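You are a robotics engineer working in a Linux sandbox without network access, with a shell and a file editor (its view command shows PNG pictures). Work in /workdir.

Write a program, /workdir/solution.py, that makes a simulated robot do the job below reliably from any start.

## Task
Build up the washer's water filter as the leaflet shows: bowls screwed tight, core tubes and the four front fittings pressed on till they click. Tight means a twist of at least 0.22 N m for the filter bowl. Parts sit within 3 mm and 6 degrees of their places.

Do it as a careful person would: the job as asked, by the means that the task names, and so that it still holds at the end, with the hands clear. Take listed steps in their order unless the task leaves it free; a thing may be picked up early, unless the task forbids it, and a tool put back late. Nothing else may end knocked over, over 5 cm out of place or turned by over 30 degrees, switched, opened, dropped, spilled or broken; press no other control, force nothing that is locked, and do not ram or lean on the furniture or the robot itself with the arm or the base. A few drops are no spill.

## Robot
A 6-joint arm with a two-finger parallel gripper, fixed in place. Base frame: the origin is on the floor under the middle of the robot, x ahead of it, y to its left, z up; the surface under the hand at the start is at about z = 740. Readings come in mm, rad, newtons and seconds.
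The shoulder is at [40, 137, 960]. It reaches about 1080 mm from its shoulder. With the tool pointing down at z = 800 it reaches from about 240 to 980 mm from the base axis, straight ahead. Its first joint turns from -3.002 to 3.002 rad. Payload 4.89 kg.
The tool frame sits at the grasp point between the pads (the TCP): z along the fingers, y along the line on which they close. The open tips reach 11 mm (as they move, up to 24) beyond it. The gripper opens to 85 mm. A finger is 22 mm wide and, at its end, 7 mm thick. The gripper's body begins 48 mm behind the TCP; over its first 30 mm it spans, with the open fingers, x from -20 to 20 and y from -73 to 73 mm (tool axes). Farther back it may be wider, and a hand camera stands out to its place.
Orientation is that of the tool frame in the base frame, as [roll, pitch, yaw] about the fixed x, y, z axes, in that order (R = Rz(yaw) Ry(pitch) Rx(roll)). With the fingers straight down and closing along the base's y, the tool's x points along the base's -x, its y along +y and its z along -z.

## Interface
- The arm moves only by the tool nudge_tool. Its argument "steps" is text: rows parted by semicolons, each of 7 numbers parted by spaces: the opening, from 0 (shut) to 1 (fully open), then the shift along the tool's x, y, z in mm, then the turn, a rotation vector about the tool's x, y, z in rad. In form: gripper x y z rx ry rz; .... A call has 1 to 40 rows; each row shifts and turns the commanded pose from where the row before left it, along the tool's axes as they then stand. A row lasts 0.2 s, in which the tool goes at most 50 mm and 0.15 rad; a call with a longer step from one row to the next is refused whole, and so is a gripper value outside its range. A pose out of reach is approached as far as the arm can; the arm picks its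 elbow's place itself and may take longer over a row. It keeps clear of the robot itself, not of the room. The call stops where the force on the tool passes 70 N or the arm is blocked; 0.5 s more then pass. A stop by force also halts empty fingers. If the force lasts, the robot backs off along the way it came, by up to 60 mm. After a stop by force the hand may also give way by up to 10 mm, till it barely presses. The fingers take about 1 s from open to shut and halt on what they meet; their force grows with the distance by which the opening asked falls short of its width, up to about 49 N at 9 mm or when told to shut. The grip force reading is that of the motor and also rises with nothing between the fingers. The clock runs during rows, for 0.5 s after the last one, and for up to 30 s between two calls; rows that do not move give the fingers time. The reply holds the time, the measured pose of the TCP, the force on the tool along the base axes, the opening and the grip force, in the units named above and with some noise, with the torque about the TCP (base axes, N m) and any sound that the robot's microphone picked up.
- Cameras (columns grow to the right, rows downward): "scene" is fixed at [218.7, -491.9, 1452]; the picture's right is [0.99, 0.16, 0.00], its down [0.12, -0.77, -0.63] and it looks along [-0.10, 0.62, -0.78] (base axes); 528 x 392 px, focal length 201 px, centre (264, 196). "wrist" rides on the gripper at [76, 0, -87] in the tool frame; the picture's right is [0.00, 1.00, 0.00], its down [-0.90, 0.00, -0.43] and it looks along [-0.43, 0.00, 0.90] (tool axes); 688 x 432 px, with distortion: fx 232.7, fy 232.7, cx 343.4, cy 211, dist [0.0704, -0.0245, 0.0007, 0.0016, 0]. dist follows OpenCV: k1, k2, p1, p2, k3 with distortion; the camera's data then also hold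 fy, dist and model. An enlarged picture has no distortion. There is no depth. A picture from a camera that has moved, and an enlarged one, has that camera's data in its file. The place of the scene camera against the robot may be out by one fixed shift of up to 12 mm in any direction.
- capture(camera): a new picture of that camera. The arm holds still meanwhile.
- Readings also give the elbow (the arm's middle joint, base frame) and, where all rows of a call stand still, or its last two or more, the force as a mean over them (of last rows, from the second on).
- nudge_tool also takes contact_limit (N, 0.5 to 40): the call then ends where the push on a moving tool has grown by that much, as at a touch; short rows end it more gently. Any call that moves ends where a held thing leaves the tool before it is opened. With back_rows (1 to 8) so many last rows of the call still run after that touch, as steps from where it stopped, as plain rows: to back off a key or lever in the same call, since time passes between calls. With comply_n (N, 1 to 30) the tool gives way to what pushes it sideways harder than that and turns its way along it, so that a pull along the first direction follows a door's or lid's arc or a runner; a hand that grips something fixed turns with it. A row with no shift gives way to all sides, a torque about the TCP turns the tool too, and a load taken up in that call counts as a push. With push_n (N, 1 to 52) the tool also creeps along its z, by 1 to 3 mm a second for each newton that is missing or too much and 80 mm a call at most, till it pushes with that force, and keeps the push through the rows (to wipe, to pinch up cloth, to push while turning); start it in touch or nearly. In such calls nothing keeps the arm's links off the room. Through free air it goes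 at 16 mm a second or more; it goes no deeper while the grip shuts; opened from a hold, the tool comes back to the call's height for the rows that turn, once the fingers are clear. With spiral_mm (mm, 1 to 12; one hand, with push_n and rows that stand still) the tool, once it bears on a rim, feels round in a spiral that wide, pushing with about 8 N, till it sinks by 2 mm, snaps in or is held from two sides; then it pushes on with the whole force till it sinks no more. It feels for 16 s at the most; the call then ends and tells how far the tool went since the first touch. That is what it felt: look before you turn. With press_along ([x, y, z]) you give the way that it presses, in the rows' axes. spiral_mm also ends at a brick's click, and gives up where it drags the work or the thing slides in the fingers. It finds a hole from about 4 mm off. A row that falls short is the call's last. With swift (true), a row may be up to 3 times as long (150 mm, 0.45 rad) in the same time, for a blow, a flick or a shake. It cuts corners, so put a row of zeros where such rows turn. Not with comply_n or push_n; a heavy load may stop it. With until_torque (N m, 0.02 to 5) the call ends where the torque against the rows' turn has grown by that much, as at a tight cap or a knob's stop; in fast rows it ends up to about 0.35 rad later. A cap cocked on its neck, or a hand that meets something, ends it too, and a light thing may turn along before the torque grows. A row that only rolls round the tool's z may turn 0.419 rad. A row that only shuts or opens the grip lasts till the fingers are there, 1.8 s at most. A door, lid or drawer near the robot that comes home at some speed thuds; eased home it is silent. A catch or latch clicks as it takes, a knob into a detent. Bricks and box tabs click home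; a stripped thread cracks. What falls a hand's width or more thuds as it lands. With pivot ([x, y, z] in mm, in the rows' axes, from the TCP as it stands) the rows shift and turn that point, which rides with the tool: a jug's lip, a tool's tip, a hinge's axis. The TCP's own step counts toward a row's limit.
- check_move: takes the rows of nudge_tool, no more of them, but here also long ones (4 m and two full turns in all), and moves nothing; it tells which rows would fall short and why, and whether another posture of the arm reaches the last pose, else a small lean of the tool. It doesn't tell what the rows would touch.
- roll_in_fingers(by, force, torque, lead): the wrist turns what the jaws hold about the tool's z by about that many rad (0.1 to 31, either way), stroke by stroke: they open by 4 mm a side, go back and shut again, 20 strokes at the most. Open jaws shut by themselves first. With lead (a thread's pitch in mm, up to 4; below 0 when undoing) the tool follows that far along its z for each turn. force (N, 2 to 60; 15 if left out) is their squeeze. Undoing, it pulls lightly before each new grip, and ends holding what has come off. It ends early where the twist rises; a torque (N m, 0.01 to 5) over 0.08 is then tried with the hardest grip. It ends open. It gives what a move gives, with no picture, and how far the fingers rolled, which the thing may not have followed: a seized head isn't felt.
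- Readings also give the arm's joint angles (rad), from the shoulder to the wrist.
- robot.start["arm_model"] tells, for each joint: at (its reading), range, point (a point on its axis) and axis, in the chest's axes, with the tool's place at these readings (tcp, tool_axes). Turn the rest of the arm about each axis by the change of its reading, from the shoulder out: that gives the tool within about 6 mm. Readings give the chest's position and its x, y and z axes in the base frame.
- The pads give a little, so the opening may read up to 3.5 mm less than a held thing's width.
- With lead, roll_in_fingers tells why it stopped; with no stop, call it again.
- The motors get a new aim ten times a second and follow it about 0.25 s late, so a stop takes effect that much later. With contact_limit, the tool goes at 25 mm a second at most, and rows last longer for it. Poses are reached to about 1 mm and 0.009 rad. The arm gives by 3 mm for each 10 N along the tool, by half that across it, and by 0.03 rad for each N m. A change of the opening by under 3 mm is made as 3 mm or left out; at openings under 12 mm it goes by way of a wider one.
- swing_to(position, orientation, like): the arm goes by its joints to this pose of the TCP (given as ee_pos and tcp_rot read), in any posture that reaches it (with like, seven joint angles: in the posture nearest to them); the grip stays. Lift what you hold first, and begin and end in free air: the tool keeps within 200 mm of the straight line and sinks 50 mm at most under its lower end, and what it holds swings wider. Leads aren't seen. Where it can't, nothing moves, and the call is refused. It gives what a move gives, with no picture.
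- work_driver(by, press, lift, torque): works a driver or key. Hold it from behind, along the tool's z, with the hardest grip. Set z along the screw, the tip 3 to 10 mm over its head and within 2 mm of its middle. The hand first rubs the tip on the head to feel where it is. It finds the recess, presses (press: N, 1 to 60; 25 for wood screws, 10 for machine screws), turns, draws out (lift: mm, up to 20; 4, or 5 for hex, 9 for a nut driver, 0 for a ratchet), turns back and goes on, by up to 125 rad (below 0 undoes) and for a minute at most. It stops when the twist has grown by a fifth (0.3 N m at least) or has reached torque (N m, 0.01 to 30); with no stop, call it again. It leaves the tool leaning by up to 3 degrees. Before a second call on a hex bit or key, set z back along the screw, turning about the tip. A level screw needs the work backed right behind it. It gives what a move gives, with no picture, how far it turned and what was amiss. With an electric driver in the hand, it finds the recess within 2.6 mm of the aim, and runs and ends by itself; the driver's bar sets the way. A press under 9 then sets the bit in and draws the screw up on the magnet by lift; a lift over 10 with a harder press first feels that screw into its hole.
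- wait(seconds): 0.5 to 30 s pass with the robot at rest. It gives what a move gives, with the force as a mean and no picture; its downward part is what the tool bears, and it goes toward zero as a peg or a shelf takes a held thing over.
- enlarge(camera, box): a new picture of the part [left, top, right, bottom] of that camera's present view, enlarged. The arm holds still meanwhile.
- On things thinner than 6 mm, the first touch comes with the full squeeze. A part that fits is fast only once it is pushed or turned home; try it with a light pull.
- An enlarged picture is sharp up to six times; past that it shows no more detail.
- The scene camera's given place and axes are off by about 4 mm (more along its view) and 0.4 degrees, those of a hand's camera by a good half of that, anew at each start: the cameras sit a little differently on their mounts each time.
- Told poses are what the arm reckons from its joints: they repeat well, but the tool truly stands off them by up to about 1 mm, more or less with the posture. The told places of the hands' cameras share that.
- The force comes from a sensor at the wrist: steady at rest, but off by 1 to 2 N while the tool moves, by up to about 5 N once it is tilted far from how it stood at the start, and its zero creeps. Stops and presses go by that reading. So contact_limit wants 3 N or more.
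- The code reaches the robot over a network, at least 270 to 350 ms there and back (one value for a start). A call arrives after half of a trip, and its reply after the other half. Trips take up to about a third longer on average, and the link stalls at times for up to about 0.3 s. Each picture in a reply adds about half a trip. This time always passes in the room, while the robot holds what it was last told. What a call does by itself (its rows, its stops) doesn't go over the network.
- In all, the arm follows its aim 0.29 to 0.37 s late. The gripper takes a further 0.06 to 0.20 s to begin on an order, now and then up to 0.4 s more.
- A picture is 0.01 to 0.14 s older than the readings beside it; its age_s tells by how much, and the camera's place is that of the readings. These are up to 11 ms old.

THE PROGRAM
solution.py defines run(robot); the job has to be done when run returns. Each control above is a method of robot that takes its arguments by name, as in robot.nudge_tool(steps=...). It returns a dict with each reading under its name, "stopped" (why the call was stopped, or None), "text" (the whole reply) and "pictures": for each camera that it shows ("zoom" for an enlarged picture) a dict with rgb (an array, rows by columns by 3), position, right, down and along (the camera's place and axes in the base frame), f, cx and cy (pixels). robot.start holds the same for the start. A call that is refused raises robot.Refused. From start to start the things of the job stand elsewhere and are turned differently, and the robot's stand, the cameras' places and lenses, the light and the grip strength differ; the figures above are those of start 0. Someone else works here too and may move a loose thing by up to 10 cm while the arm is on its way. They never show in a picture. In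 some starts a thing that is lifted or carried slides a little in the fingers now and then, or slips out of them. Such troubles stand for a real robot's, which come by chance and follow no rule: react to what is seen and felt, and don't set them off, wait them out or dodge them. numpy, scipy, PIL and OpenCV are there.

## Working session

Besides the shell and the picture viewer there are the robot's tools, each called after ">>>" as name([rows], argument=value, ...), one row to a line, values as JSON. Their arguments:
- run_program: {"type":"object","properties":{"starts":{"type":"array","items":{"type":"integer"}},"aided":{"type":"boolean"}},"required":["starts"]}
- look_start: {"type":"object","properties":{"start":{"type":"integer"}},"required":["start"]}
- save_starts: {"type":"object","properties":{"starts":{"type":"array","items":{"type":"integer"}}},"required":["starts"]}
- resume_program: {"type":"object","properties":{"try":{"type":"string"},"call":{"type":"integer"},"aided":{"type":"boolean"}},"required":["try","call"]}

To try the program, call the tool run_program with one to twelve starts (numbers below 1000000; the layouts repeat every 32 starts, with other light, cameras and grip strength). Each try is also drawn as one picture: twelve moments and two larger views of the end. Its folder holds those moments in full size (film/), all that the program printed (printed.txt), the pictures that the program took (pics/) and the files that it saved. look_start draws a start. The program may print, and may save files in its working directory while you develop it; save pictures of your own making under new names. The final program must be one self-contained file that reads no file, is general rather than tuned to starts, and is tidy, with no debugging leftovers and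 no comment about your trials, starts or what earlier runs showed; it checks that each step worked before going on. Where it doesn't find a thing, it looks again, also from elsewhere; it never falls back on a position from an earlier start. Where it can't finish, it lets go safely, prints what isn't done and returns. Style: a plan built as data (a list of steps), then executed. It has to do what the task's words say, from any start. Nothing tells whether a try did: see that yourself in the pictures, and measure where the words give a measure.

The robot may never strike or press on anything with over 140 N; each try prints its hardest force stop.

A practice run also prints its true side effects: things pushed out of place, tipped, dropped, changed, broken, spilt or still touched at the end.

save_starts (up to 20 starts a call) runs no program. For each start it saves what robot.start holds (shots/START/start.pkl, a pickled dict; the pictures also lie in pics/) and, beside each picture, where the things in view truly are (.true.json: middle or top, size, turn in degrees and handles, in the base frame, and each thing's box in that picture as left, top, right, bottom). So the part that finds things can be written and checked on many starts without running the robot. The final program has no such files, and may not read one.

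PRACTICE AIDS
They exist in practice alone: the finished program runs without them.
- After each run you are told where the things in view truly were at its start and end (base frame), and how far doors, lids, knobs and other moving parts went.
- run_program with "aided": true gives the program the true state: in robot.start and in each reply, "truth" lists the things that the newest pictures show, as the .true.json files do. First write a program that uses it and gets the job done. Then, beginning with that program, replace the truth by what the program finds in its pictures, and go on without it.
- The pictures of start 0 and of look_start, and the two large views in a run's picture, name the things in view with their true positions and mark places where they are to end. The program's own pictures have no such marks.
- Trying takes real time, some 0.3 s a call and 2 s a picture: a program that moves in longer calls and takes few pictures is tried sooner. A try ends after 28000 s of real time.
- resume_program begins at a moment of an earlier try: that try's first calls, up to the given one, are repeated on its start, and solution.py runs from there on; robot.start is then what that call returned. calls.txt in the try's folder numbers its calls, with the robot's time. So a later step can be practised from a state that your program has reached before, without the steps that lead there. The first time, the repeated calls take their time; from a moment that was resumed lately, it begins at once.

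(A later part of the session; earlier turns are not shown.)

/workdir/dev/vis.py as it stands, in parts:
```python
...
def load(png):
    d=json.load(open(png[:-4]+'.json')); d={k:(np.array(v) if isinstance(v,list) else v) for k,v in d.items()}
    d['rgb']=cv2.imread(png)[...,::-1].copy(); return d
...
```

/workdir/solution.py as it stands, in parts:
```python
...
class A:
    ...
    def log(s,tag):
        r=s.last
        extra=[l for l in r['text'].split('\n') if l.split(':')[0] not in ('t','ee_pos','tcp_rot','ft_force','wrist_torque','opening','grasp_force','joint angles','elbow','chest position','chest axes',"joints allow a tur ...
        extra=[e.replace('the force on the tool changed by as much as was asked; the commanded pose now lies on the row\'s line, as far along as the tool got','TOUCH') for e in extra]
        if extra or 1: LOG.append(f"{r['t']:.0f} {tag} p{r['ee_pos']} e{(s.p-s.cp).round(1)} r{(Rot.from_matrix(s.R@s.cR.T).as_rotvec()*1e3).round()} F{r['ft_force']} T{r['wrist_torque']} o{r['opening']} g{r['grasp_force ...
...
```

View /tmp/m.png

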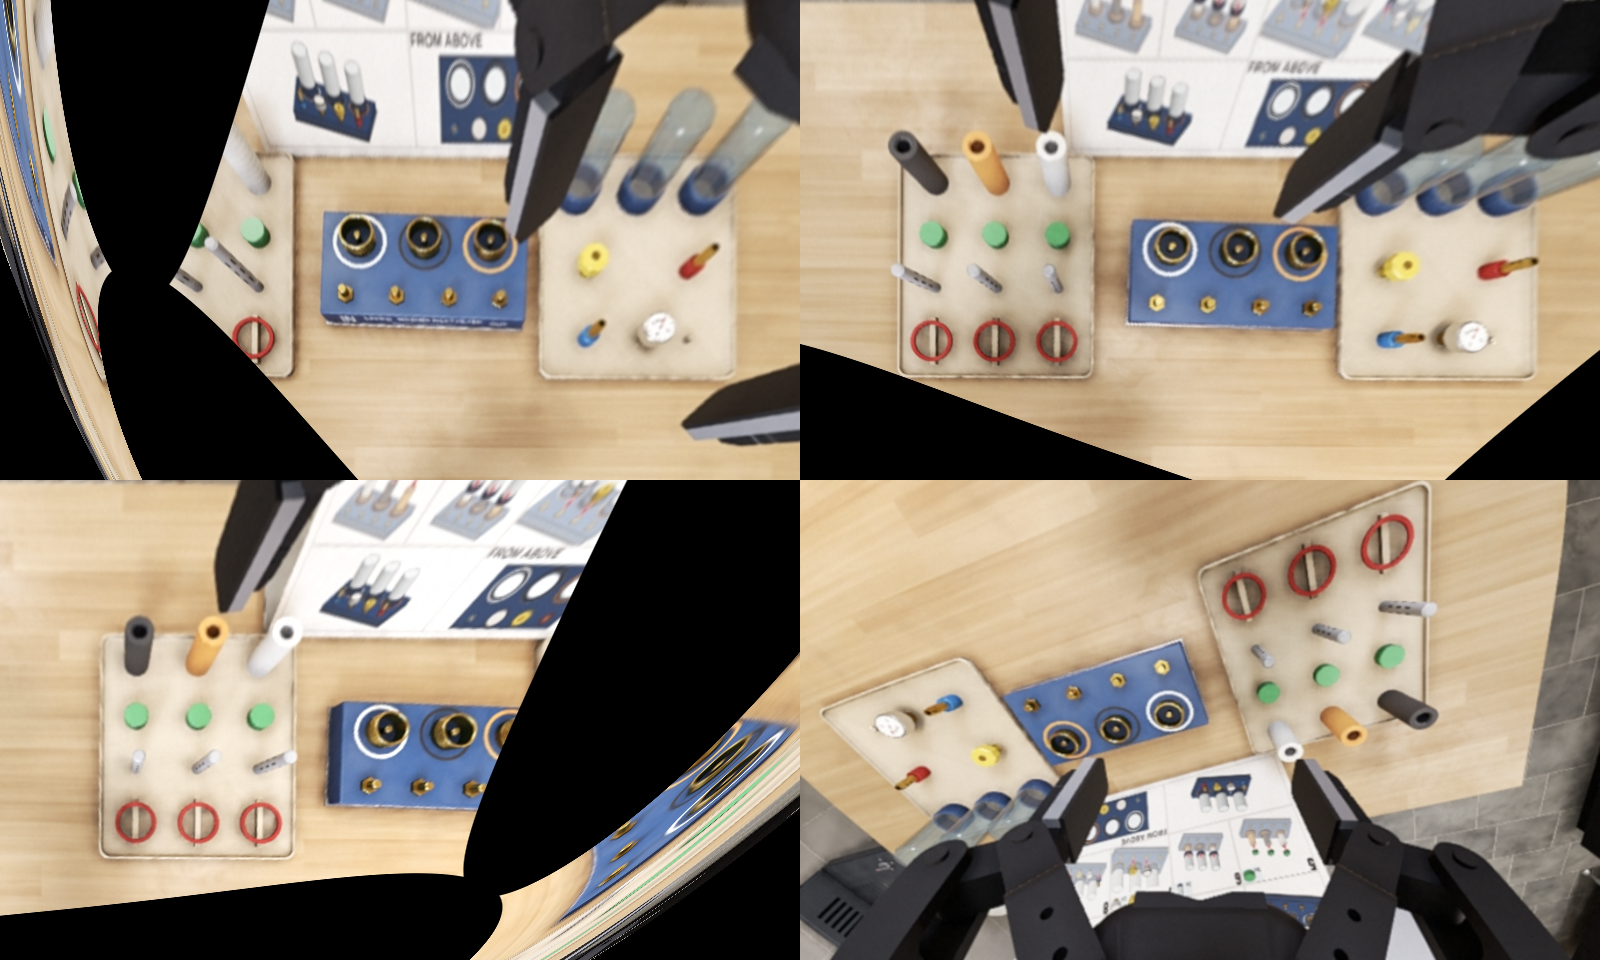

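```bash
mkdir -p /workdir/src && cd /workdir && cat > src/a_geometry.py <<'E'
"""Builds up the washer's water filter, part by part, as its leaflet shows.

Lengths are in mm, angles in rad and forces in N; places are in the base frame.
"""
import re
from dataclasses import dataclass, field

import cv2
import numpy as np
from scipy.ndimage import maximum_filter
from scipy.spatial.transform import Rotation

UP = np.array([0.0, 0.0, 1.0])
TABLE = 740.0


# ------------------------------------------------------------------ the things

@dataclass(frozen=True)
class Kind:
    """A sort of part: a body of revolution, measured up from its foot."""
    name: str
    body: tuple             # stacked cylinders: (from, to, radius)
    marks: tuple            # further circles on its upper faces: (height, radius)
    patch: tuple            # where its colour shows from above: (height, radius)
    colour: str
    grip: float             # height at which the fingertips take it
    width: float            # what lies between the fingers there
    beside: float = 0.0     # how far off its axis it is taken

    @property
    def height(self):
        return self.body[-1][1]

    @property
    def radius(self):
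        return max(radius for _, _, radius in self.body)


def cartridge(name, colour):
    return Kind(name, ((0, 70, 17),), ((70, 10),), (70, 14), colour, 40, 34)


def hose_tail(name, colour):
    return Kind(name, ((0, 19, 11.5), (19, 45, 6.5)), (), (19, 9.5), colour, 3.5, 23)


RING = Kind('seal ring', ((0, 4, 28),), ((4, 22.5),), (4, 25.2), 'red', -1.5, 8.5, 24)
TUBE = Kind('core tube', ((0, 77, 7.5),), ((79, 5.5),), (79, 3), 'white', 43, 15)
SEDIMENT = cartridge('sediment cartridge', 'white')
CARBON = cartridge('carbon cartridge', 'black')
RESIN = cartridge('resin cartridge', 'orange')
CAP = Kind('cartridge cap', ((0, 13.5, 16.5),), (), (13.5, 10), 'green', 2, 33)
BOWL = Kind('filter bowl', ((0, 18, 28), (18, 97, 25.3)), (), (12, 27), 'blue', 71, 50.6)
GAUGE = Kind('pressure gauge', ((0, 13, 9.5), (13, 32, 20.5)), (), (32, 14), 'white', 12, 41)
WHEEL = Kind('valve wheel', ((0, 17, 9.5), (17, 29, 18.3)), ((29, 6.5),), (29, 12),
             'yellow', 14, 37)
INLET = hose_tail('inlet hose tail', 'blue')
OUTLET = hose_tail('outlet hose tail', 'red')

# The head, in its own frame: x runs from the white ring to the orange one.
PLATE = 770.0
PLATE_HALF = np.array([135.0, 67.5])
NECKS = [(-85.0, 28.0), (0.0, 28.0), (85.0, 28.0)]
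NECK_TOP, NECK_RADIUS = 786.0, 22.0
PAINT_RADII = (30.4, 35.0)
PINS = [(-100.0, -43.0), (-33.3, -43.0), (33.3, -43.0), (100.0, -43.0)]
PIN_TOP, NUT_TOP = 784.0, 773.5


def unit(vector):
    return vector / np.linalg.norm(vector, axis=-1, keepdims=True)


def turn(vector):
    return Rotation.from_rotvec(vector).as_matrix()


def heading(angle):
    return np.array([np.cos(angle), np.sin(angle), 0.0])


def circle(count):
    angles = np.arange(count) * 2 * np.pi / count
    return np.stack([np.cos(angles), np.sin(angles), 0 * angles], axis=1)


def on_head(pose, points):
    """Base-frame places of points given along the head's x and y and in true heights."""
    x, y, yaw = pose[:3]
    return np.asarray(points, float) @ turn(yaw * UP).T + [x, y, 0]


@dataclass(eq=False)
class Part:
    kind: Kind
    foot: np.ndarray
    axes: np.ndarray = field(default_factory=lambda: np.eye(3))

    @property
    def cylinders(self):
        return [(self.foot, self.axes, *cylinder) for cylinder in self.kind.body]


def hidden_by_cylinders(eye, points, cylinders, slack=0.4):
    """Which of the points have one of the cylinders between them and the eye."""
    hidden = np.zeros(len(points), bool)
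    for foot, axes, low, high, radius in cylinders:
        start, ray = (points - foot) @ axes, (eye - points) @ axes
        rise = np.where(abs(ray[:, 2]) < 1e-6, 1e-6, ray[:, 2])
        first, last = np.sort([(low + slack - start[:, 2]) / rise,
                               (high - slack - start[:, 2]) / rise], axis=0).clip(0, 1)
        nearest = -(start[:, :2] * ray[:, :2]).sum(1) / ((ray[:, :2] ** 2).sum(1) + 1e-9)
        passing = start[:, :2] + nearest.clip(first, last)[:, None] * ray[:, :2]
        hidden |= (last > first) & (np.linalg.norm(passing, axis=1) < radius - slack)
    return hidden


# -------------------------------------------------------------------- the hand

def fingertip(opening):
    """How far the fingertips reach beyond the TCP."""
    return 0.94 * np.sqrt(57.15 ** 2 - (opening / 2 - 5) ** 2) - 29.5


def hand_boxes(opening):
    """Boxes (low corner, high corner; tool frame) round fingers, body and camera."""
    tip, gap = fingertip(opening), opening / 2
    finger = [((-11, gap, tip - 14), (11, gap + 8, tip)),
              ((-13, gap, tip - 38), (13, gap + 15, tip - 14)),
              ((-20, max(gap - 12, 0), -48), (20, gap + 33, tip - 38))]
    other = [((x0, -y1, z0), (x1, -y0, z1)) for (x0, y0, z0), (x1, y1, z1) in finger]
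    body = [((-20, -73, -78), (20, 73, -48)), ((-45, -65, -260), (45, 65, -78)),
            ((45, -60, -115), (100, 60, -68))]
    return np.array(finger + other + body, float)


def tool_axes(yaw, tilt=0.0):
    """Fingers down, the camera on the side opposite to yaw, the tips swung towards yaw."""
    return turn(yaw * UP) @ np.diag([-1.0, 1.0, -1.0]) @ turn([0, -tilt, 0])
E
cat > src/b_vision.py <<'E'


# ---------------------------------------------------------------------- seeing

class Camera:
    """The wrist camera: its place on the hand, as told and as corrected, and its white."""

    def __init__(self, start):
        picture = start['pictures']['wrist']
        self.f, self.centre = picture['f'], np.array([picture['cx'], picture['cy']])
        self.size = np.array(picture['rgb'].shape[1::-1])
        self.offset = (np.array(picture['position']) - start['ee_pos']) @ self.told(picture)
        self.mount = measured_axes(start).T @ self.told(picture)
        self.correction = np.zeros(6)
        self.white = np.ones(3)

    @staticmethod
    def told(picture):
        return np.array([picture['right'], picture['down'], picture['along']]).T

    def box(self, tcp, tool, points):
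        """The part of the camera's view that holds these points."""
        local = (points - tcp) @ tool @ self.mount - self.offset
        pixels = self.centre + self.f * local[:, :2] / local[:, 2:].clip(20)
        low, high = pixels.min(0).clip(0, self.size), pixels.max(0).clip(0, self.size)
        size = self.size * np.clip(((high - low) / self.size).max(), 0.2, 1)
        corner = ((low + high - size) / 2).clip(0, self.size - size)
        return [int(round(edge)) for edge in (*corner, *(corner + size))]


def measured_axes(reading):
    return Rotation.from_euler('xyz', reading['tcp_rot']).as_matrix()


class View:
    """An enlarged wrist picture with the pose and the opening of the hand that took it."""

    def __init__(self, camera, picture, reading):
        self.camera = camera
        self.image = cv2.GaussianBlur(picture['rgb'].astype(np.float32), (0, 0), 1.0)
        self.size = np.array(self.image.shape[1::-1])
        self.f, self.centre = picture['f'], np.array([picture['cx'], picture['cy']]) - 0.5
        self.told = camera.told(picture)
        self.tcp, self.tool = np.array(reading['ee_pos']), self.told @ camera.mount.T
        self.opening = reading['opening']

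    def pose(self, correction=None):
        correction = self.camera.correction if correction is None else correction
        return (self.tcp + self.told @ (self.camera.offset + correction[:3]),
                self.told @ turn(correction[3:]))

    @property
    def eye(self):
        return self.pose()[0]

    def project(self, points, correction=None):
        eye, axes = self.pose(correction)
        local = (points - eye) @ axes
        return self.centre + self.f * local[..., :2] / local[..., 2:].clip(1)

    def scale(self, points):
        """Pixels per mm at these points."""
        eye, axes = self.pose()
        return self.f / ((points - eye) @ axes[:, 2]).clip(1)

    def sample(self, pixels):
        grid = pixels.reshape(len(pixels), -1, 2).astype(np.float32)
        colours = cv2.remap(self.image, grid, None, cv2.INTER_LINEAR,
                            borderMode=cv2.BORDER_REPLICATE)
        return colours.reshape(*pixels.shape[:-1], 3) / self.camera.white

    def sees(self, points, cylinders=()):
        """Which of the points lie in the picture with neither hand nor cylinder before them."""
        pixels = self.project(points)
        seen = ((pixels > 2) & (pixels < self.size - 3)).all(1)
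        start, ray = (self.eye - self.tcp) @ self.tool, (points[seen] - self.eye) @ self.tool
        ray[abs(ray) < 1e-6] = 1e-6
        hidden = hidden_by_cylinders(self.eye, points[seen], cylinders)
        for low, high in hand_boxes(self.opening)[:7]:
            first, last = (low - start) / ray, (high - start) / ray
            hidden |= np.minimum(first, last).max(1) < np.maximum(first, last).min(1).clip(None, 1)
        seen[seen] = ~hidden
        return seen

    def from_above(self, grid, height):
        """The picture laid onto a level grid of places, and where it shows that grid."""
        points = np.dstack([grid, np.full(grid.shape[:2], height)])
        coarse = points[::4, ::4]
        seen = self.sees(coarse.reshape(-1, 3)).reshape(coarse.shape[:2])
        seen = seen.repeat(4, 0).repeat(4, 1)[:len(points), :points.shape[1]]
        return self.sample(self.project(points)), seen


def level_grid(centre, half, step):
    offsets = np.arange(-half, half + step / 2, step)
    return np.dstack(np.meshgrid(centre[0] + offsets, centre[1] + offsets))


def blueness(colours):
    return colours[..., 2] - colours[..., 0]


def match_edges(view, points, tangents, window, signed):
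    """Looks up to window mm across each model edge for the picture's edge.

    Gives the pixels found, the normals there, how far off each lay in mm, and a weight.
    A signed edge has blue on its left, seen from above."""
    pixels, scale = view.project(points), view.scale(points)
    along = unit(view.project(points + 0.1 * tangents) - pixels + 1e-9)
    normals = np.stack([along[:, 1], -along[:, 0]], axis=1)
    reach = max(window * np.median(scale), 1.5)
    steps = np.arange(-np.ceil(2 * reach) - 3, np.ceil(2 * reach) + 4) / 2
    profile = view.sample(pixels[:, None] + steps[None, :, None] * normals[:, None])
    change, steps = profile[:, 4:] - profile[:, :-4], steps[2:-2]
    strength = blueness(change) if signed else np.linalg.norm(change, axis=2)
    before, middle, after = strength[:, :-2], strength[:, 1:-1], strength[:, 2:]
    merit = middle * (middle >= before) * (middle > after) / (1 + (steps[1:-1] / reach) ** 2)
    best = np.arange(len(points)), merit.argmax(1)
    bend = np.minimum(before[best] - 2 * middle[best] + after[best], -1e-6)
    shift = steps[1:-1][best[1]] + (0.25 * (before[best] - after[best]) / bend).clip(-0.5, 0.5)
    weight = merit[best].clip(0) ** 2 / (merit[best] ** 2 + 6.0 ** 2)
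    return pixels + shift[:, None] * normals, normals, shift / scale, weight


def align(views, model, guess, spread, windows):
    """Fits a model's parameters so that its edges lie on the pictures' edges.

    spread says how far each parameter may be off. Gives the parameters and, for each
    view, the share of the visible edges that the picture bears out."""
    guess, spread = np.array(guess, float), np.array(spread, float)
    values = guess.copy()
    for window in windows:
        matches = []
        for view in views:
            local, tangents = model.edges(values, view)
            if len(local) >= 8:
                points = model.place(values, local)
                tangents = model.place(values, local + tangents) - points
                found, normals, _, weight = match_edges(view, points, tangents, window,
                                                        model.signed)
                matches.append((view, local, found, normals / view.scale(points)[:, None], weight))
        if not matches:
            break

        def misfit(trial):
            return np.concatenate([((model.project(trial, view, local) - found) * normals).sum(1)
                                   for view, local, found, normals, _ in matches])

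        weights = np.concatenate([match[-1] for match in matches])
        errors = misfit(values)
        slopes = np.stack([(misfit(values + 1e-3 * step) - errors) / 1e-3
                           for step in np.diag(spread)], axis=1)
        move = np.zeros(len(values))
        for tolerance in np.array([1, 0.5, 0.3, 0.2, 0.2]) * window:
            trust = weights / (1 + ((errors + slopes @ move) / tolerance) ** 2) / window ** 2
            move = -np.linalg.solve(slopes.T @ (trust[:, None] * slopes) + np.eye(len(move)),
                                    slopes.T @ (trust * errors) + (values - guess) / spread)
        values = values + move * spread
        model.adopt(values)
    return values, np.array([support(view, model, values) for view in views])


def support(view, model, values):
    """The share of a model's visible edges that the picture shows; nan if few are in view."""
    local, tangents = model.edges(values, view)
    if len(local) < 20:
        return np.nan
    points = model.place(values, local)
    tangents = model.place(values, local + tangents) - points
    _, _, off, weight = match_edges(view, points, tangents, 1.5, model.signed)
    return np.mean(weight / (1 + (off / np.maximum(0.6, 1 / view.scale(points))) ** 4))


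class Model:
    """Edges in a frame of their own, which the parameters place in the room."""
    signed = False

    def __init__(self, others=()):
        self.others = list(others)

    def project(self, values, view, local):
        return view.project(self.place(values, local))

    def adopt(self, values):
        pass


class HeadModel(Model):
    """The head's painted rings and the plate's far edges; parameters x, y, yaw."""
    signed = True

    def place(self, values, local):
        return on_head(values, local)

    def edges(self, values, view):
        spokes = circle(72)
        lines = [((x, y, PLATE) + radius * spokes, way * np.cross(UP, spokes))
                 for x, y in NECKS for radius, way in zip(PAINT_RADII, (1, -1))]
        eye = (view.eye - [*values[:2], 0]) @ turn(values[2] * UP)
        for outward in circle(4):
            along = np.cross(UP, outward)
            distance, length = abs(outward[:2]) @ PLATE_HALF, abs(along[:2]) @ PLATE_HALF
            if eye @ outward < distance - 10:
                steps = np.arange(5 - length, length - 4, 5)[:, None]
                lines.append((distance * outward + PLATE * UP + steps * along,
                              np.tile(along, (len(steps), 1))))
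        local, tangents = (np.concatenate(column) for column in zip(*lines))
        hiding = [(*cylinder[:4], cylinder[4] + 2)
                  for cylinder in head_cylinders(values) + self.others]
        seen = view.sees(on_head(values, local), hiding)
        return local[seen], tangents[seen]


class MountModel(HeadModel):
    """The head's pose, followed by the six corrections of the camera's mount."""

    def __init__(self, camera):
        super().__init__()
        self.camera = camera

    def project(self, values, view, local):
        return view.project(self.place(values, local), values[3:])

    def adopt(self, values):
        self.camera.correction = values[3:]


def head_cylinders(pose):
    necks = [(on_head(pose, (x, y, 0)), np.eye(3), PLATE, NECK_TOP, NECK_RADIUS) for x, y in NECKS]
    return necks + [(on_head(pose, (x, y, 0)), np.eye(3), PLATE, PIN_TOP, 6) for x, y in PINS]


def spot_head(view, step=3.0):
    """Searches a view for the blue plate with its three rings; gives its pose and a score."""
    ahead = view.eye + 150 * view.pose()[1][:, 2]
    grid = level_grid(ahead, 540, step)
    colours, seen = view.from_above(grid, PLATE)
    blue = (blueness(colours) / (colours.sum(2) + 30) * 25 - 2).clip(-1, 1) * seen
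    near = level_grid((0, 0), 168, step)
    best = (-1.0, None)
    for yaw in np.radians(np.arange(0, 360, 4)):
        local = near @ turn(yaw * UP)[:2, :2]
        outside = (abs(local) - PLATE_HALF).max(2)
        off_neck = np.min([np.linalg.norm(local - neck, axis=2) for neck in NECKS], axis=0)
        plate = (outside < 0) & (off_neck > PAINT_RADII[1])
        rest = ((outside > 0) & (outside < 15)) | (abs(off_neck - 27) < 8)
        template = (plate / plate.sum() - rest / rest.sum()) / 2
        scores = cv2.filter2D(blue.astype(np.float32), -1, template, borderType=cv2.BORDER_CONSTANT)
        cell = np.unravel_index(scores.argmax(), scores.shape)
        if scores[cell] > best[0]:
            best = (scores[cell], np.array([*grid[cell], yaw]))
    return best[1], best[0]
E
cat > dev/build.sh <<'E'
#!/bin/bash
# build.sh [extra files]: sol.py = sources; solution.py = sources + extras
cd /workdir; cat src/*.py > dev/sol.py; cat src/*.py "$@" > solution.py
E
chmod +x dev/build.sh; cat src/*.py > dev/sol.py
cat > /tmp/t1.py <<'E'
import sys,pickle,time; sys.path.insert(0,'dev')
from sol import *
np.set_printoptions(precision=2,suppress=True,linewidth=170)
for s in (0,2,3,4,5,6):
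    h,D=pickle.load(open(f'runs/013_start{s}/data.pkl','rb')); S=pickle.load(open(f'shots/{s}/start.pkl','rb'))
    print(s,h['centre'],h['yaw'])
    for sub in ([0,1,2,3,4,5,6,7,8],[0,1,2,7,8],[0,1,2],[3,4,5,6]):
        cam=Camera(S); V=[View(cam,p,r) for r,p in D]
        t=time.time(); g,sc=spot_head(V[1]); t1=time.time()
        x,sup=align([V[i] for i in sub],MountModel(cam),[*g,0,0,0,0,0,0],[10,10,.1,4,4,4,.008,.008,.008],(10,8,6,4,3,2,1,.7,.7))
        print('  ',round(sc,2),x[:2],np.degrees(x[2]).round(2),x[3:6],x[6:]*1e3,sup,round(t1-t,1),round(time.time()-t1,1))
        if len(sub)==9:
            E=np.array([align([v],HeadModel(),x[:3],[3,3,.03],(2,1,.7))[0]-x[:3] for v in V])*[1,1,135]; print('     per view',E.T)
E
python3 /tmp/t1.py
```

```text
0 [626.0, 263.0, 763.0] 34.0
   0.63 [625.72 262.08] 33.67 [ 0.34 -1.2   3.2 ] [-0.48  2.01  6.06] [0.83 0.79 0.75 0.78 0.76 0.77 0.74 0.71 0.71] 0.5 0.3
     per view [[ 0.15  0.22  0.15  0.   -0.09 -0.14 -0.13 -0.05  0.16 -0.23 -0.52]
 [-0.13 -0.05 -0.31  0.06  0.16 -0.02 -0.07  0.31  0.25  0.19 -0.08]
 [-0.    0.09  0.06  0.08 -0.05  0.03  0.11  0.1  -0.13  0.25  0.15]]
   0.63 [625.87 262.04] 33.87 [ 0.03 -1.05  2.9 ] [-0.29  3.5   2.67] [0.83 0.82 0.77 0.64 0.68] 0.5 0.2
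   0.63 [625.89 261.98] 33.95 [ 1.19 -2.15  2.65] [-4.34 -0.16  0.35] [0.83 0.84 0.79] 0.6 0.1
   0.63 [625.55 262.14] 33.75 [ 1.49 -3.77  2.13] [-12.95  -2.24   3.61] [0.78 0.8  0.88 0.77] 0.6 0.1
2 [668.0, 180.0, 763.0] -146.0
   0.62 [667.82 180.59] 213.77 [-1.41 -1.33  3.43] [ 0.14  1.02 -3.44] [0.76 0.75 0.75 0.77 0.68 0.74 0.71 0.68 0.74] 0.5 0.3
     per view [[ 0.41  0.16  0.11  0.1  -0.35 -0.18 -0.39 -0.06 -0.09  0.15  0.16]
 [-0.2  -0.01  0.18 -0.21 -0.01 -0.08  0.3  -0.23  0.03 -0.13  0.1 ]
 [-0.07 -0.07 -0.17 -0.17 -0.2   0.02  0.03  0.1   0.09  0.23  0.08]]
   0.62 [667.93 180.47] 213.52 [-1.02 -1.54  2.75] [-0.86 -0.9  -0.36] [0.77 0.79 0.77 0.68 0.71] 0.5 0.2
   0.62 [668.08 180.53] 213.5 [-0.03 -4.6   2.17] [-12.19  -4.34  -1.99] [0.78 0.79 0.82] 0.5 0.1
   0.62 [667.78 180.62] 213.75 [-2.48 -3.12  2.55] [-9.75  5.34 -1.13] [0.78 0.74 0.74 0.79] 0.5 0.1
3 [758.0, 188.0, 763.0] -47.0
   0.7 [758.47 188.09] 313.28 [-1.57 -2.4  -3.79] [ 0.83  2.95 -4.14] [0.8  0.78 0.79 0.73 0.77 0.8  0.79 0.69 0.71] 0.6 0.3
     per view [[ 0.24  0.18 -0.01  0.18 -0.28 -0.08 -0.31 -0.24  0.03  0.1   0.6 ]
 [-0.16 -0.17 -0.07 -0.17  0.42 -0.09  0.13  0.19 -0.05 -0.09  0.38]
 [-0.1   0.08 -0.04  0.41 -0.11  0.05 -0.27 -0.15  0.11  0.18  0.41]]
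   0.7 [758.57 188.05] 312.96 [-1.06 -2.24 -3.91] [1.43 0.22 0.41] [0.81 0.78 0.8  0.67 0.7 ] 0.5 0.2
   0.7 [758.68 188.02] 312.94 [-0.59 -5.39 -4.89] [-10.08  -1.47  -0.27] [0.86 0.79 0.79] 0.5 0.1
   0.7 [758.25 188.2 ] 313.28 [-2.17 -4.   -4.02] [-5.67  5.56 -3.26] [0.73 0.79 0.82 0.84] 0.5 0.1
4 [711.0, 161.0, 763.0] 46.0
   0.67 [711.66 160.5 ] 45.74 [ 2.94 -1.65 -3.87] [ 0.12  6.74 -2.93] [0.76 0.79 0.73 0.77 0.68 0.72 0.74 0.6  0.6 ] 0.5 0.3
     per view [[ 0.19  0.27  0.29  0.42 -0.31 -0.42  0.1  -0.35 -0.39 -0.29  0.39]
 [-0.25  0.05 -0.02  0.07 -0.01 -0.28  0.07  0.4   0.22  0.37  0.15]
 [-0.03  0.05  0.14  0.18 -0.1   0.05 -0.11 -0.2  -0.01 -0.41 -0.07]]
   0.67 [711.7 160.5] 45.41 [ 2.56 -1.35 -4.09] [1.19 7.04 2.68] [0.78 0.77 0.72 0.58 0.61] 0.5 0.2
   0.67 [711.87 160.48] 45.46 [ 2.86 -3.08 -4.32] [-4.88  5.92  2.19] [0.79 0.77 0.74] 0.5 0.1
   0.67 [711.64 160.48] 45.74 [ 3.8  -4.59 -3.56] [-11.33   3.89  -3.44] [0.77 0.72 0.8  0.8 ] 0.5 0.1
5 [722.0, 377.0, 763.0] -45.0
   0.7 [722.37 377.39] 315.2 [ 2.26  2.13 -1.64] [ 0.26 -4.04 -0.2 ] [0.81 0.77 0.8  0.72 0.8  0.77 0.71 0.66 0.7 ] 0.5 0.3
     per view [[ 0.11  0.04 -0.14  0.18  0.04 -0.19 -0.13 -0.08  0.09 -0.01 -0.31]
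 [-0.1   0.14  0.12 -0.1   0.03  0.07 -0.11  0.12 -0.05 -0.13 -0.03]
 [ 0.01  0.2  -0.12  0.47 -0.22  0.05 -0.12 -0.29  0.07 -0.02  0.61]]
   0.7 [722.37 377.45] 315.33 [ 2.17  2.38 -1.69] [ 1.51 -3.59 -2.61] [0.81 0.77 0.81 0.66 0.69] 0.5 0.2
   0.7 [722.39 377.41] 315.33 [ 1.07 -0.01 -2.49] [-7.47 -0.14 -0.55] [0.8  0.77 0.81] 0.5 0.1
   0.7 [722.28 377.36] 315.21 [ 2.27 -0.74 -2.13] [-12.16  -3.87  -0.27] [0.76 0.78 0.77 0.76] 0.5 0.1
6 [639.0, 284.0, 763.0] -131.0
   0.67 [638.44 284.19] 228.67 [-0.53 -1.27 -3.54] [-0.13  0.71 -3.44] [0.83 0.8  0.81 0.79 0.77 0.8  0.81 0.73 0.76] 0.5 0.3
     per view [[ 0.12 -0.03 -0.25  0.14  0.28 -0.08 -0.17 -0.03 -0.02  0.33 -0.05]
 [-0.12 -0.01 -0.1  -0.23  0.01 -0.    0.02  0.18  0.23  0.04 -0.05]
 [-0.03  0.04  0.   -0.07 -0.02  0.04  0.03  0.16  0.02  0.07  0.24]]
   0.67 [638.39 284.19] 228.48 [-0.21 -1.56 -3.52] [-0.81 -1.34 -0.27] [0.83 0.8  0.81 0.72 0.79] 0.5 0.2
   0.67 [638.4  284.09] 228.47 [-0.3  -2.42 -3.91] [-4.12 -1.02 -0.37] [0.85 0.82 0.84] 0.5 0.1
   0.67 [638.56 284.14] 228.73 [-1.99 -2.06 -4.43] [-5.48  7.05 -1.64] [0.84 0.85 0.83 0.84] 0.5 0.1
```

```bash
cd /workdir && cat > /tmp/t2.py <<'E'
import sys,pickle,time; sys.path.insert(0,'dev')
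import sol
from sol import *
np.set_printoptions(precision=2,suppress=True,linewidth=170)
class G(MountModel):
    # extra: ring r offsets(2), neck dx, outline dx, dy+, dy-, outline dz
    def place(s,v,local):
        L=local.copy(); e=v[9:]
        off=np.array([np.linalg.norm(L[:,:2]-n,axis=1) for n in NECKS]); k=off.argmin(0); d=off.min(0); ring=d<36
        c=np.array(NECKS)[k]; u=(L[:,:2]-c)/d[:,None]
        L[ring,:2]+=(u*np.where(d<32.5,e[0],e[1])[:,None]+np.c_[c[:,0]/85*e[2],0*d])[ring]
        o=~ring
        L[o,0]+=np.sign(L[o,0])*e[3]*(abs(L[o,0])>133)
        L[o,1]+=np.where(L[o,1]>0,e[4],-e[5])*(abs(L[o,1])>66)
        L[o,2]+=e[6]
        return on_head(v,L)
    def project(s,v,view,local): return view.project(s.place(v,local),v[3:9])
    def adopt(s,v): s.camera.correction=v[3:9]
class C(Model):
    def __init__(s,pose,xy,others=()): s.pose=pose; s.others=[]
    def edges(s,v,view):
        sp=circle(36); L=sp; ok=view.sees(s.place(v,L)); return L[ok],np.cross(UP,sp)[ok]*.05
    def place(s,v,L): return on_head(s.pose,np.array([v[0],v[1],v[2]])+L*v[3])
for s in (0,2,3,4,5,6):
    h,D=pickle.load(open(f'runs/013_start{s}/data.pkl','rb')); S=pickle.load(open(f'shots/{s}/start.pkl','rb'))
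    cam=Camera(S); V=[View(cam,p,r) for r,p in D]
    g,sc=spot_head(V[1])
    x,sup=align(V,MountModel(cam),[*g,0,0,0,0,0,0],[10,10,.1,4,4,4,.008,.008,.008],(10,8,6,4,3,2,1,.7,.7))
    y,sup=align(V,G(cam),[*x,0,0,0,0,0,0,0],[10,10,.1,4,4,4,.008,.008,.008]+[1]*7,(1.5,1,.7,.7))
    print(s,y[:2]-x[:2],y[3:6],y[6:9]*1e3,y[9:],sup.mean().round(2))
    if s in (0,6):
      for p in PINS: print('   pin',align(V[:9],C(y,p),[*p,784,4.8],[1,1,2,1],(1.5,1,.7,.5))[0])
      for p in NECKS: print('   neck',align(V[:9],C(y,p),[*p,782,3.4],[1,1,2,1],(1.5,1,.7,.5))[0])
E
python3 /tmp/t2.py
```

```text
0 [-0.02 -0.04] [ 0.34 -1.06  3.54] [0.59 2.03 4.63] [-0.02  0.02  0.05 -0.41 -0.37 -0.44 -1.76] 0.92
   pin [-100.01  -42.99  784.61    4.93]
   pin [-33.72 -42.99 785.25   4.39]
   pin [ 33.64 -42.46 784.93   5.01]
   pin [ 99.79 -42.59 784.14   5.32]
   neck [-84.93  28.01 780.35   3.6 ]
   neck [  0.16  28.15 780.46   3.65]
   neck [ 84.96  28.16 780.57   3.7 ]
2 [0.06 0.14] [-1.12 -1.51  3.98] [-0.06 -0.45 -2.9 ] [-0.09 -0.02 -0.01 -0.39 -0.41 -0.31 -2.02] 0.9
3 [-0.06  0.  ] [-1.39 -2.67 -3.73] [ 0.31  1.98 -4.17] [-0.07  0.09  0.19 -0.36 -0.53 -0.23 -1.55] 0.91
4 [-0.01 -0.16] [ 2.95 -2.02 -2.41] [ 0.65  6.5  -2.14] [-0.18  0.19  0.17 -0.53 -0.37 -0.6  -1.19] 0.84
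5 [-0.13  0.18] [ 2.74  1.89 -1.36] [ 0.06 -5.9  -0.73] [-0.09  0.27  0.38  0.05 -0.16  0.11 -1.82] 0.9
6 [-0.    0.06] [-0.41 -1.33 -3.47] [-0.36  0.27 -3.11] [-0.01  0.01  0.06 -0.37 -0.48 -0.27 -1.61] 0.95
   pin [-100.08  -43.08  785.08    4.41]
   pin [-34.08 -43.12 784.77   4.48]
   pin [ 33.91 -43.04 785.01   4.37]
   pin [ 99.46 -43.18 784.48   5.19]
   neck [-85.02  27.87 780.3    3.78]
   neck [ -0.03  27.91 780.72   3.54]
   neck [ 85.03  27.89 781.04   3.44]
```

```bash
cd /workdir && ls -la . src dev && cat src/a_geometry.py
```

```text
.:
total 40
drwxr-xr-x  8 agent agent 4096 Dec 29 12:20 .
drwxr-xr-x 22 root  root  4096 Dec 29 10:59 ..
drwxr-xr-x  2 agent agent 4096 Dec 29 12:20 dev
drwxr-xr-x  2 agent agent 4096 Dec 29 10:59 pics
drwxr-xr-x 31 agent agent 4096 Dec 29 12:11 runs
drwxr-xr-x 34 agent agent 4096 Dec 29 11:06 shots
-rw-r--r--  1 agent agent 6656 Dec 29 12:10 solution.py
drwxr-xr-x  2 agent agent 4096 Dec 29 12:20 src
drwxr-xr-x  3 agent agent 4096 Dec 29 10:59 start0

dev:
total 56
drwxr-xr-x 2 agent agent  4096 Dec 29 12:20 .
drwxr-xr-x 8 agent agent  4096 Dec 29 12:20 ..
-rw-r--r-- 1 agent agent  2132 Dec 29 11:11 base.py
-rw-r--r-- 1 agent agent  3178 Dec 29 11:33 base2.py
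-rw-r--r-- 1 agent agent  3977 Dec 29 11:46 base3.py
-rwxr-xr-x 1 agent agent   159 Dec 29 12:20 build.sh
-rw-r--r-- 1 agent agent   512 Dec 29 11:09 mont.py
-rw-r--r-- 1 agent agent 16768 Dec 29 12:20 sol.py
-rw-r--r-- 1 agent agent  4435 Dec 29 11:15 vis.py

src:
total 28
drwxr-xr-x 2 agent agent  4096 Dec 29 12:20 .
drwxr-xr-x 8 agent agent  4096 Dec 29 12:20 ..
-rw-r--r-- 1 agent agent  5253 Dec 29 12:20 a_geometry.py
-rw-r--r-- 1 agent agent 11515 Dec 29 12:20 b_vision.py
"""Builds up the washer's water filter, part by part, as its leaflet shows.

Lengths are in mm, angles in rad and forces in N; places are in the base frame.
"""
import re
from dataclasses import dataclass, field

import cv2
import numpy as np
from scipy.ndimage import maximum_filter
from scipy.spatial.transform import Rotation

UP = np.array([0.0, 0.0, 1.0])
TABLE = 740.0


# ------------------------------------------------------------------ the things

@dataclass(frozen=True)
class Kind:
    """A sort of part: a body of revolution, measured up from its foot."""
    name: str
    body: tuple             # stacked cylinders: (from, to, radius)
    marks: tuple            # further circles on its upper faces: (height, radius)
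    patch: tuple            # where its colour shows from above: (height, radius)
    colour: str
    grip: float             # height at which the fingertips take it
    width: float            # what lies between the fingers there
    beside: float = 0.0     # how far off its axis it is taken

    @property
    def height(self):
        return self.body[-1][1]

    @property
    def radius(self):
        return max(radius for _, _, radius in self.body)


def cartridge(name, colour):
    return Kind(name, ((0, 70, 17),), ((70, 10),), (70, 14), colour, 40, 34)


def hose_tail(name, colour):
    return Kind(name, ((0, 19, 11.5), (19, 45, 6.5)), (), (19, 9.5), colour, 3.5, 23)


RING = Kind('seal ring', ((0, 4, 28),), ((4, 22.5),), (4, 25.2), 'red', -1.5, 8.5, 24)
TUBE = Kind('core tube', ((0, 77, 7.5),), ((79, 5.5),), (79, 3), 'white', 43, 15)
SEDIMENT = cartridge('sediment cartridge', 'white')
CARBON = cartridge('carbon cartridge', 'black')
RESIN = cartridge('resin cartridge', 'orange')
CAP = Kind('cartridge cap', ((0, 13.5, 16.5),), (), (13.5, 10), 'green', 2, 33)
BOWL = Kind('filter bowl', ((0, 18, 28), (18, 97, 25.3)), (), (12, 27), 'blue', 71, 50.6)
GAUGE = Kind('pressure gauge', ((0, 13, 9.5), (13, 32, 20.5)), (), (32, 14), 'white', 12, 41)
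WHEEL = Kind('valve wheel', ((0, 17, 9.5), (17, 29, 18.3)), ((29, 6.5),), (29, 12),
             'yellow', 14, 37)
INLET = hose_tail('inlet hose tail', 'blue')
OUTLET = hose_tail('outlet hose tail', 'red')

# The head, in its own frame: x runs from the white ring to the orange one.
PLATE = 770.0
PLATE_HALF = np.array([135.0, 67.5])
NECKS = [(-85.0, 28.0), (0.0, 28.0), (85.0, 28.0)]
NECK_TOP, NECK_RADIUS = 786.0, 22.0
PAINT_RADII = (30.4, 35.0)
PINS = [(-100.0, -43.0), (-33.3, -43.0), (33.3, -43.0), (100.0, -43.0)]
PIN_TOP, NUT_TOP = 784.0, 773.5


def unit(vector):
    return vector / np.linalg.norm(vector, axis=-1, keepdims=True)


def turn(vector):
    return Rotation.from_rotvec(vector).as_matrix()


def heading(angle):
    return np.array([np.cos(angle), np.sin(angle), 0.0])


def circle(count):
    angles = np.arange(count) * 2 * np.pi / count
    return np.stack([np.cos(angles), np.sin(angles), 0 * angles], axis=1)


def on_head(pose, points):
    """Base-frame places of points given along the head's x and y and in true heights."""
    x, y, yaw = pose[:3]
    return np.asarray(points, float) @ turn(yaw * UP).T + [x, y, 0]


@dataclass(eq=False)
class Part:
    kind: Kind
    foot: np.ndarray
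    axes: np.ndarray = field(default_factory=lambda: np.eye(3))

    @property
    def cylinders(self):
        return [(self.foot, self.axes, *cylinder) for cylinder in self.kind.body]


def hidden_by_cylinders(eye, points, cylinders, slack=0.4):
    """Which of the points have one of the cylinders between them and the eye."""
    hidden = np.zeros(len(points), bool)
    for foot, axes, low, high, radius in cylinders:
        start, ray = (points - foot) @ axes, (eye - points) @ axes
        rise = np.where(abs(ray[:, 2]) < 1e-6, 1e-6, ray[:, 2])
        first, last = np.sort([(low + slack - start[:, 2]) / rise,
                               (high - slack - start[:, 2]) / rise], axis=0).clip(0, 1)
        nearest = -(start[:, :2] * ray[:, :2]).sum(1) / ((ray[:, :2] ** 2).sum(1) + 1e-9)
        passing = start[:, :2] + nearest.clip(first, last)[:, None] * ray[:, :2]
        hidden |= (last > first) & (np.linalg.norm(passing, axis=1) < radius - slack)
    return hidden


# -------------------------------------------------------------------- the hand

def fingertip(opening):
    """How far the fingertips reach beyond the TCP."""
    return 0.94 * np.sqrt(57.15 ** 2 - (opening / 2 - 5) ** 2) - 29.5


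def hand_boxes(opening):
    """Boxes (low corner, high corner; tool frame) round fingers, body and camera."""
    tip, gap = fingertip(opening), opening / 2
    finger = [((-11, gap, tip - 14), (11, gap + 8, tip)),
              ((-13, gap, tip - 38), (13, gap + 15, tip - 14)),
              ((-20, max(gap - 12, 0), -48), (20, gap + 33, tip - 38))]
    other = [((x0, -y1, z0), (x1, -y0, z1)) for (x0, y0, z0), (x1, y1, z1) in finger]
    body = [((-20, -73, -78), (20, 73, -48)), ((-45, -65, -260), (45, 65, -78)),
            ((45, -60, -115), (100, 60, -68))]
    return np.array(finger + other + body, float)


def tool_axes(yaw, tilt=0.0):
    """Fingers down, the camera on the side opposite to yaw, the tips swung towards yaw."""
    return turn(yaw * UP) @ np.diag([-1.0, 1.0, -1.0]) @ turn([0, -tilt, 0])
```

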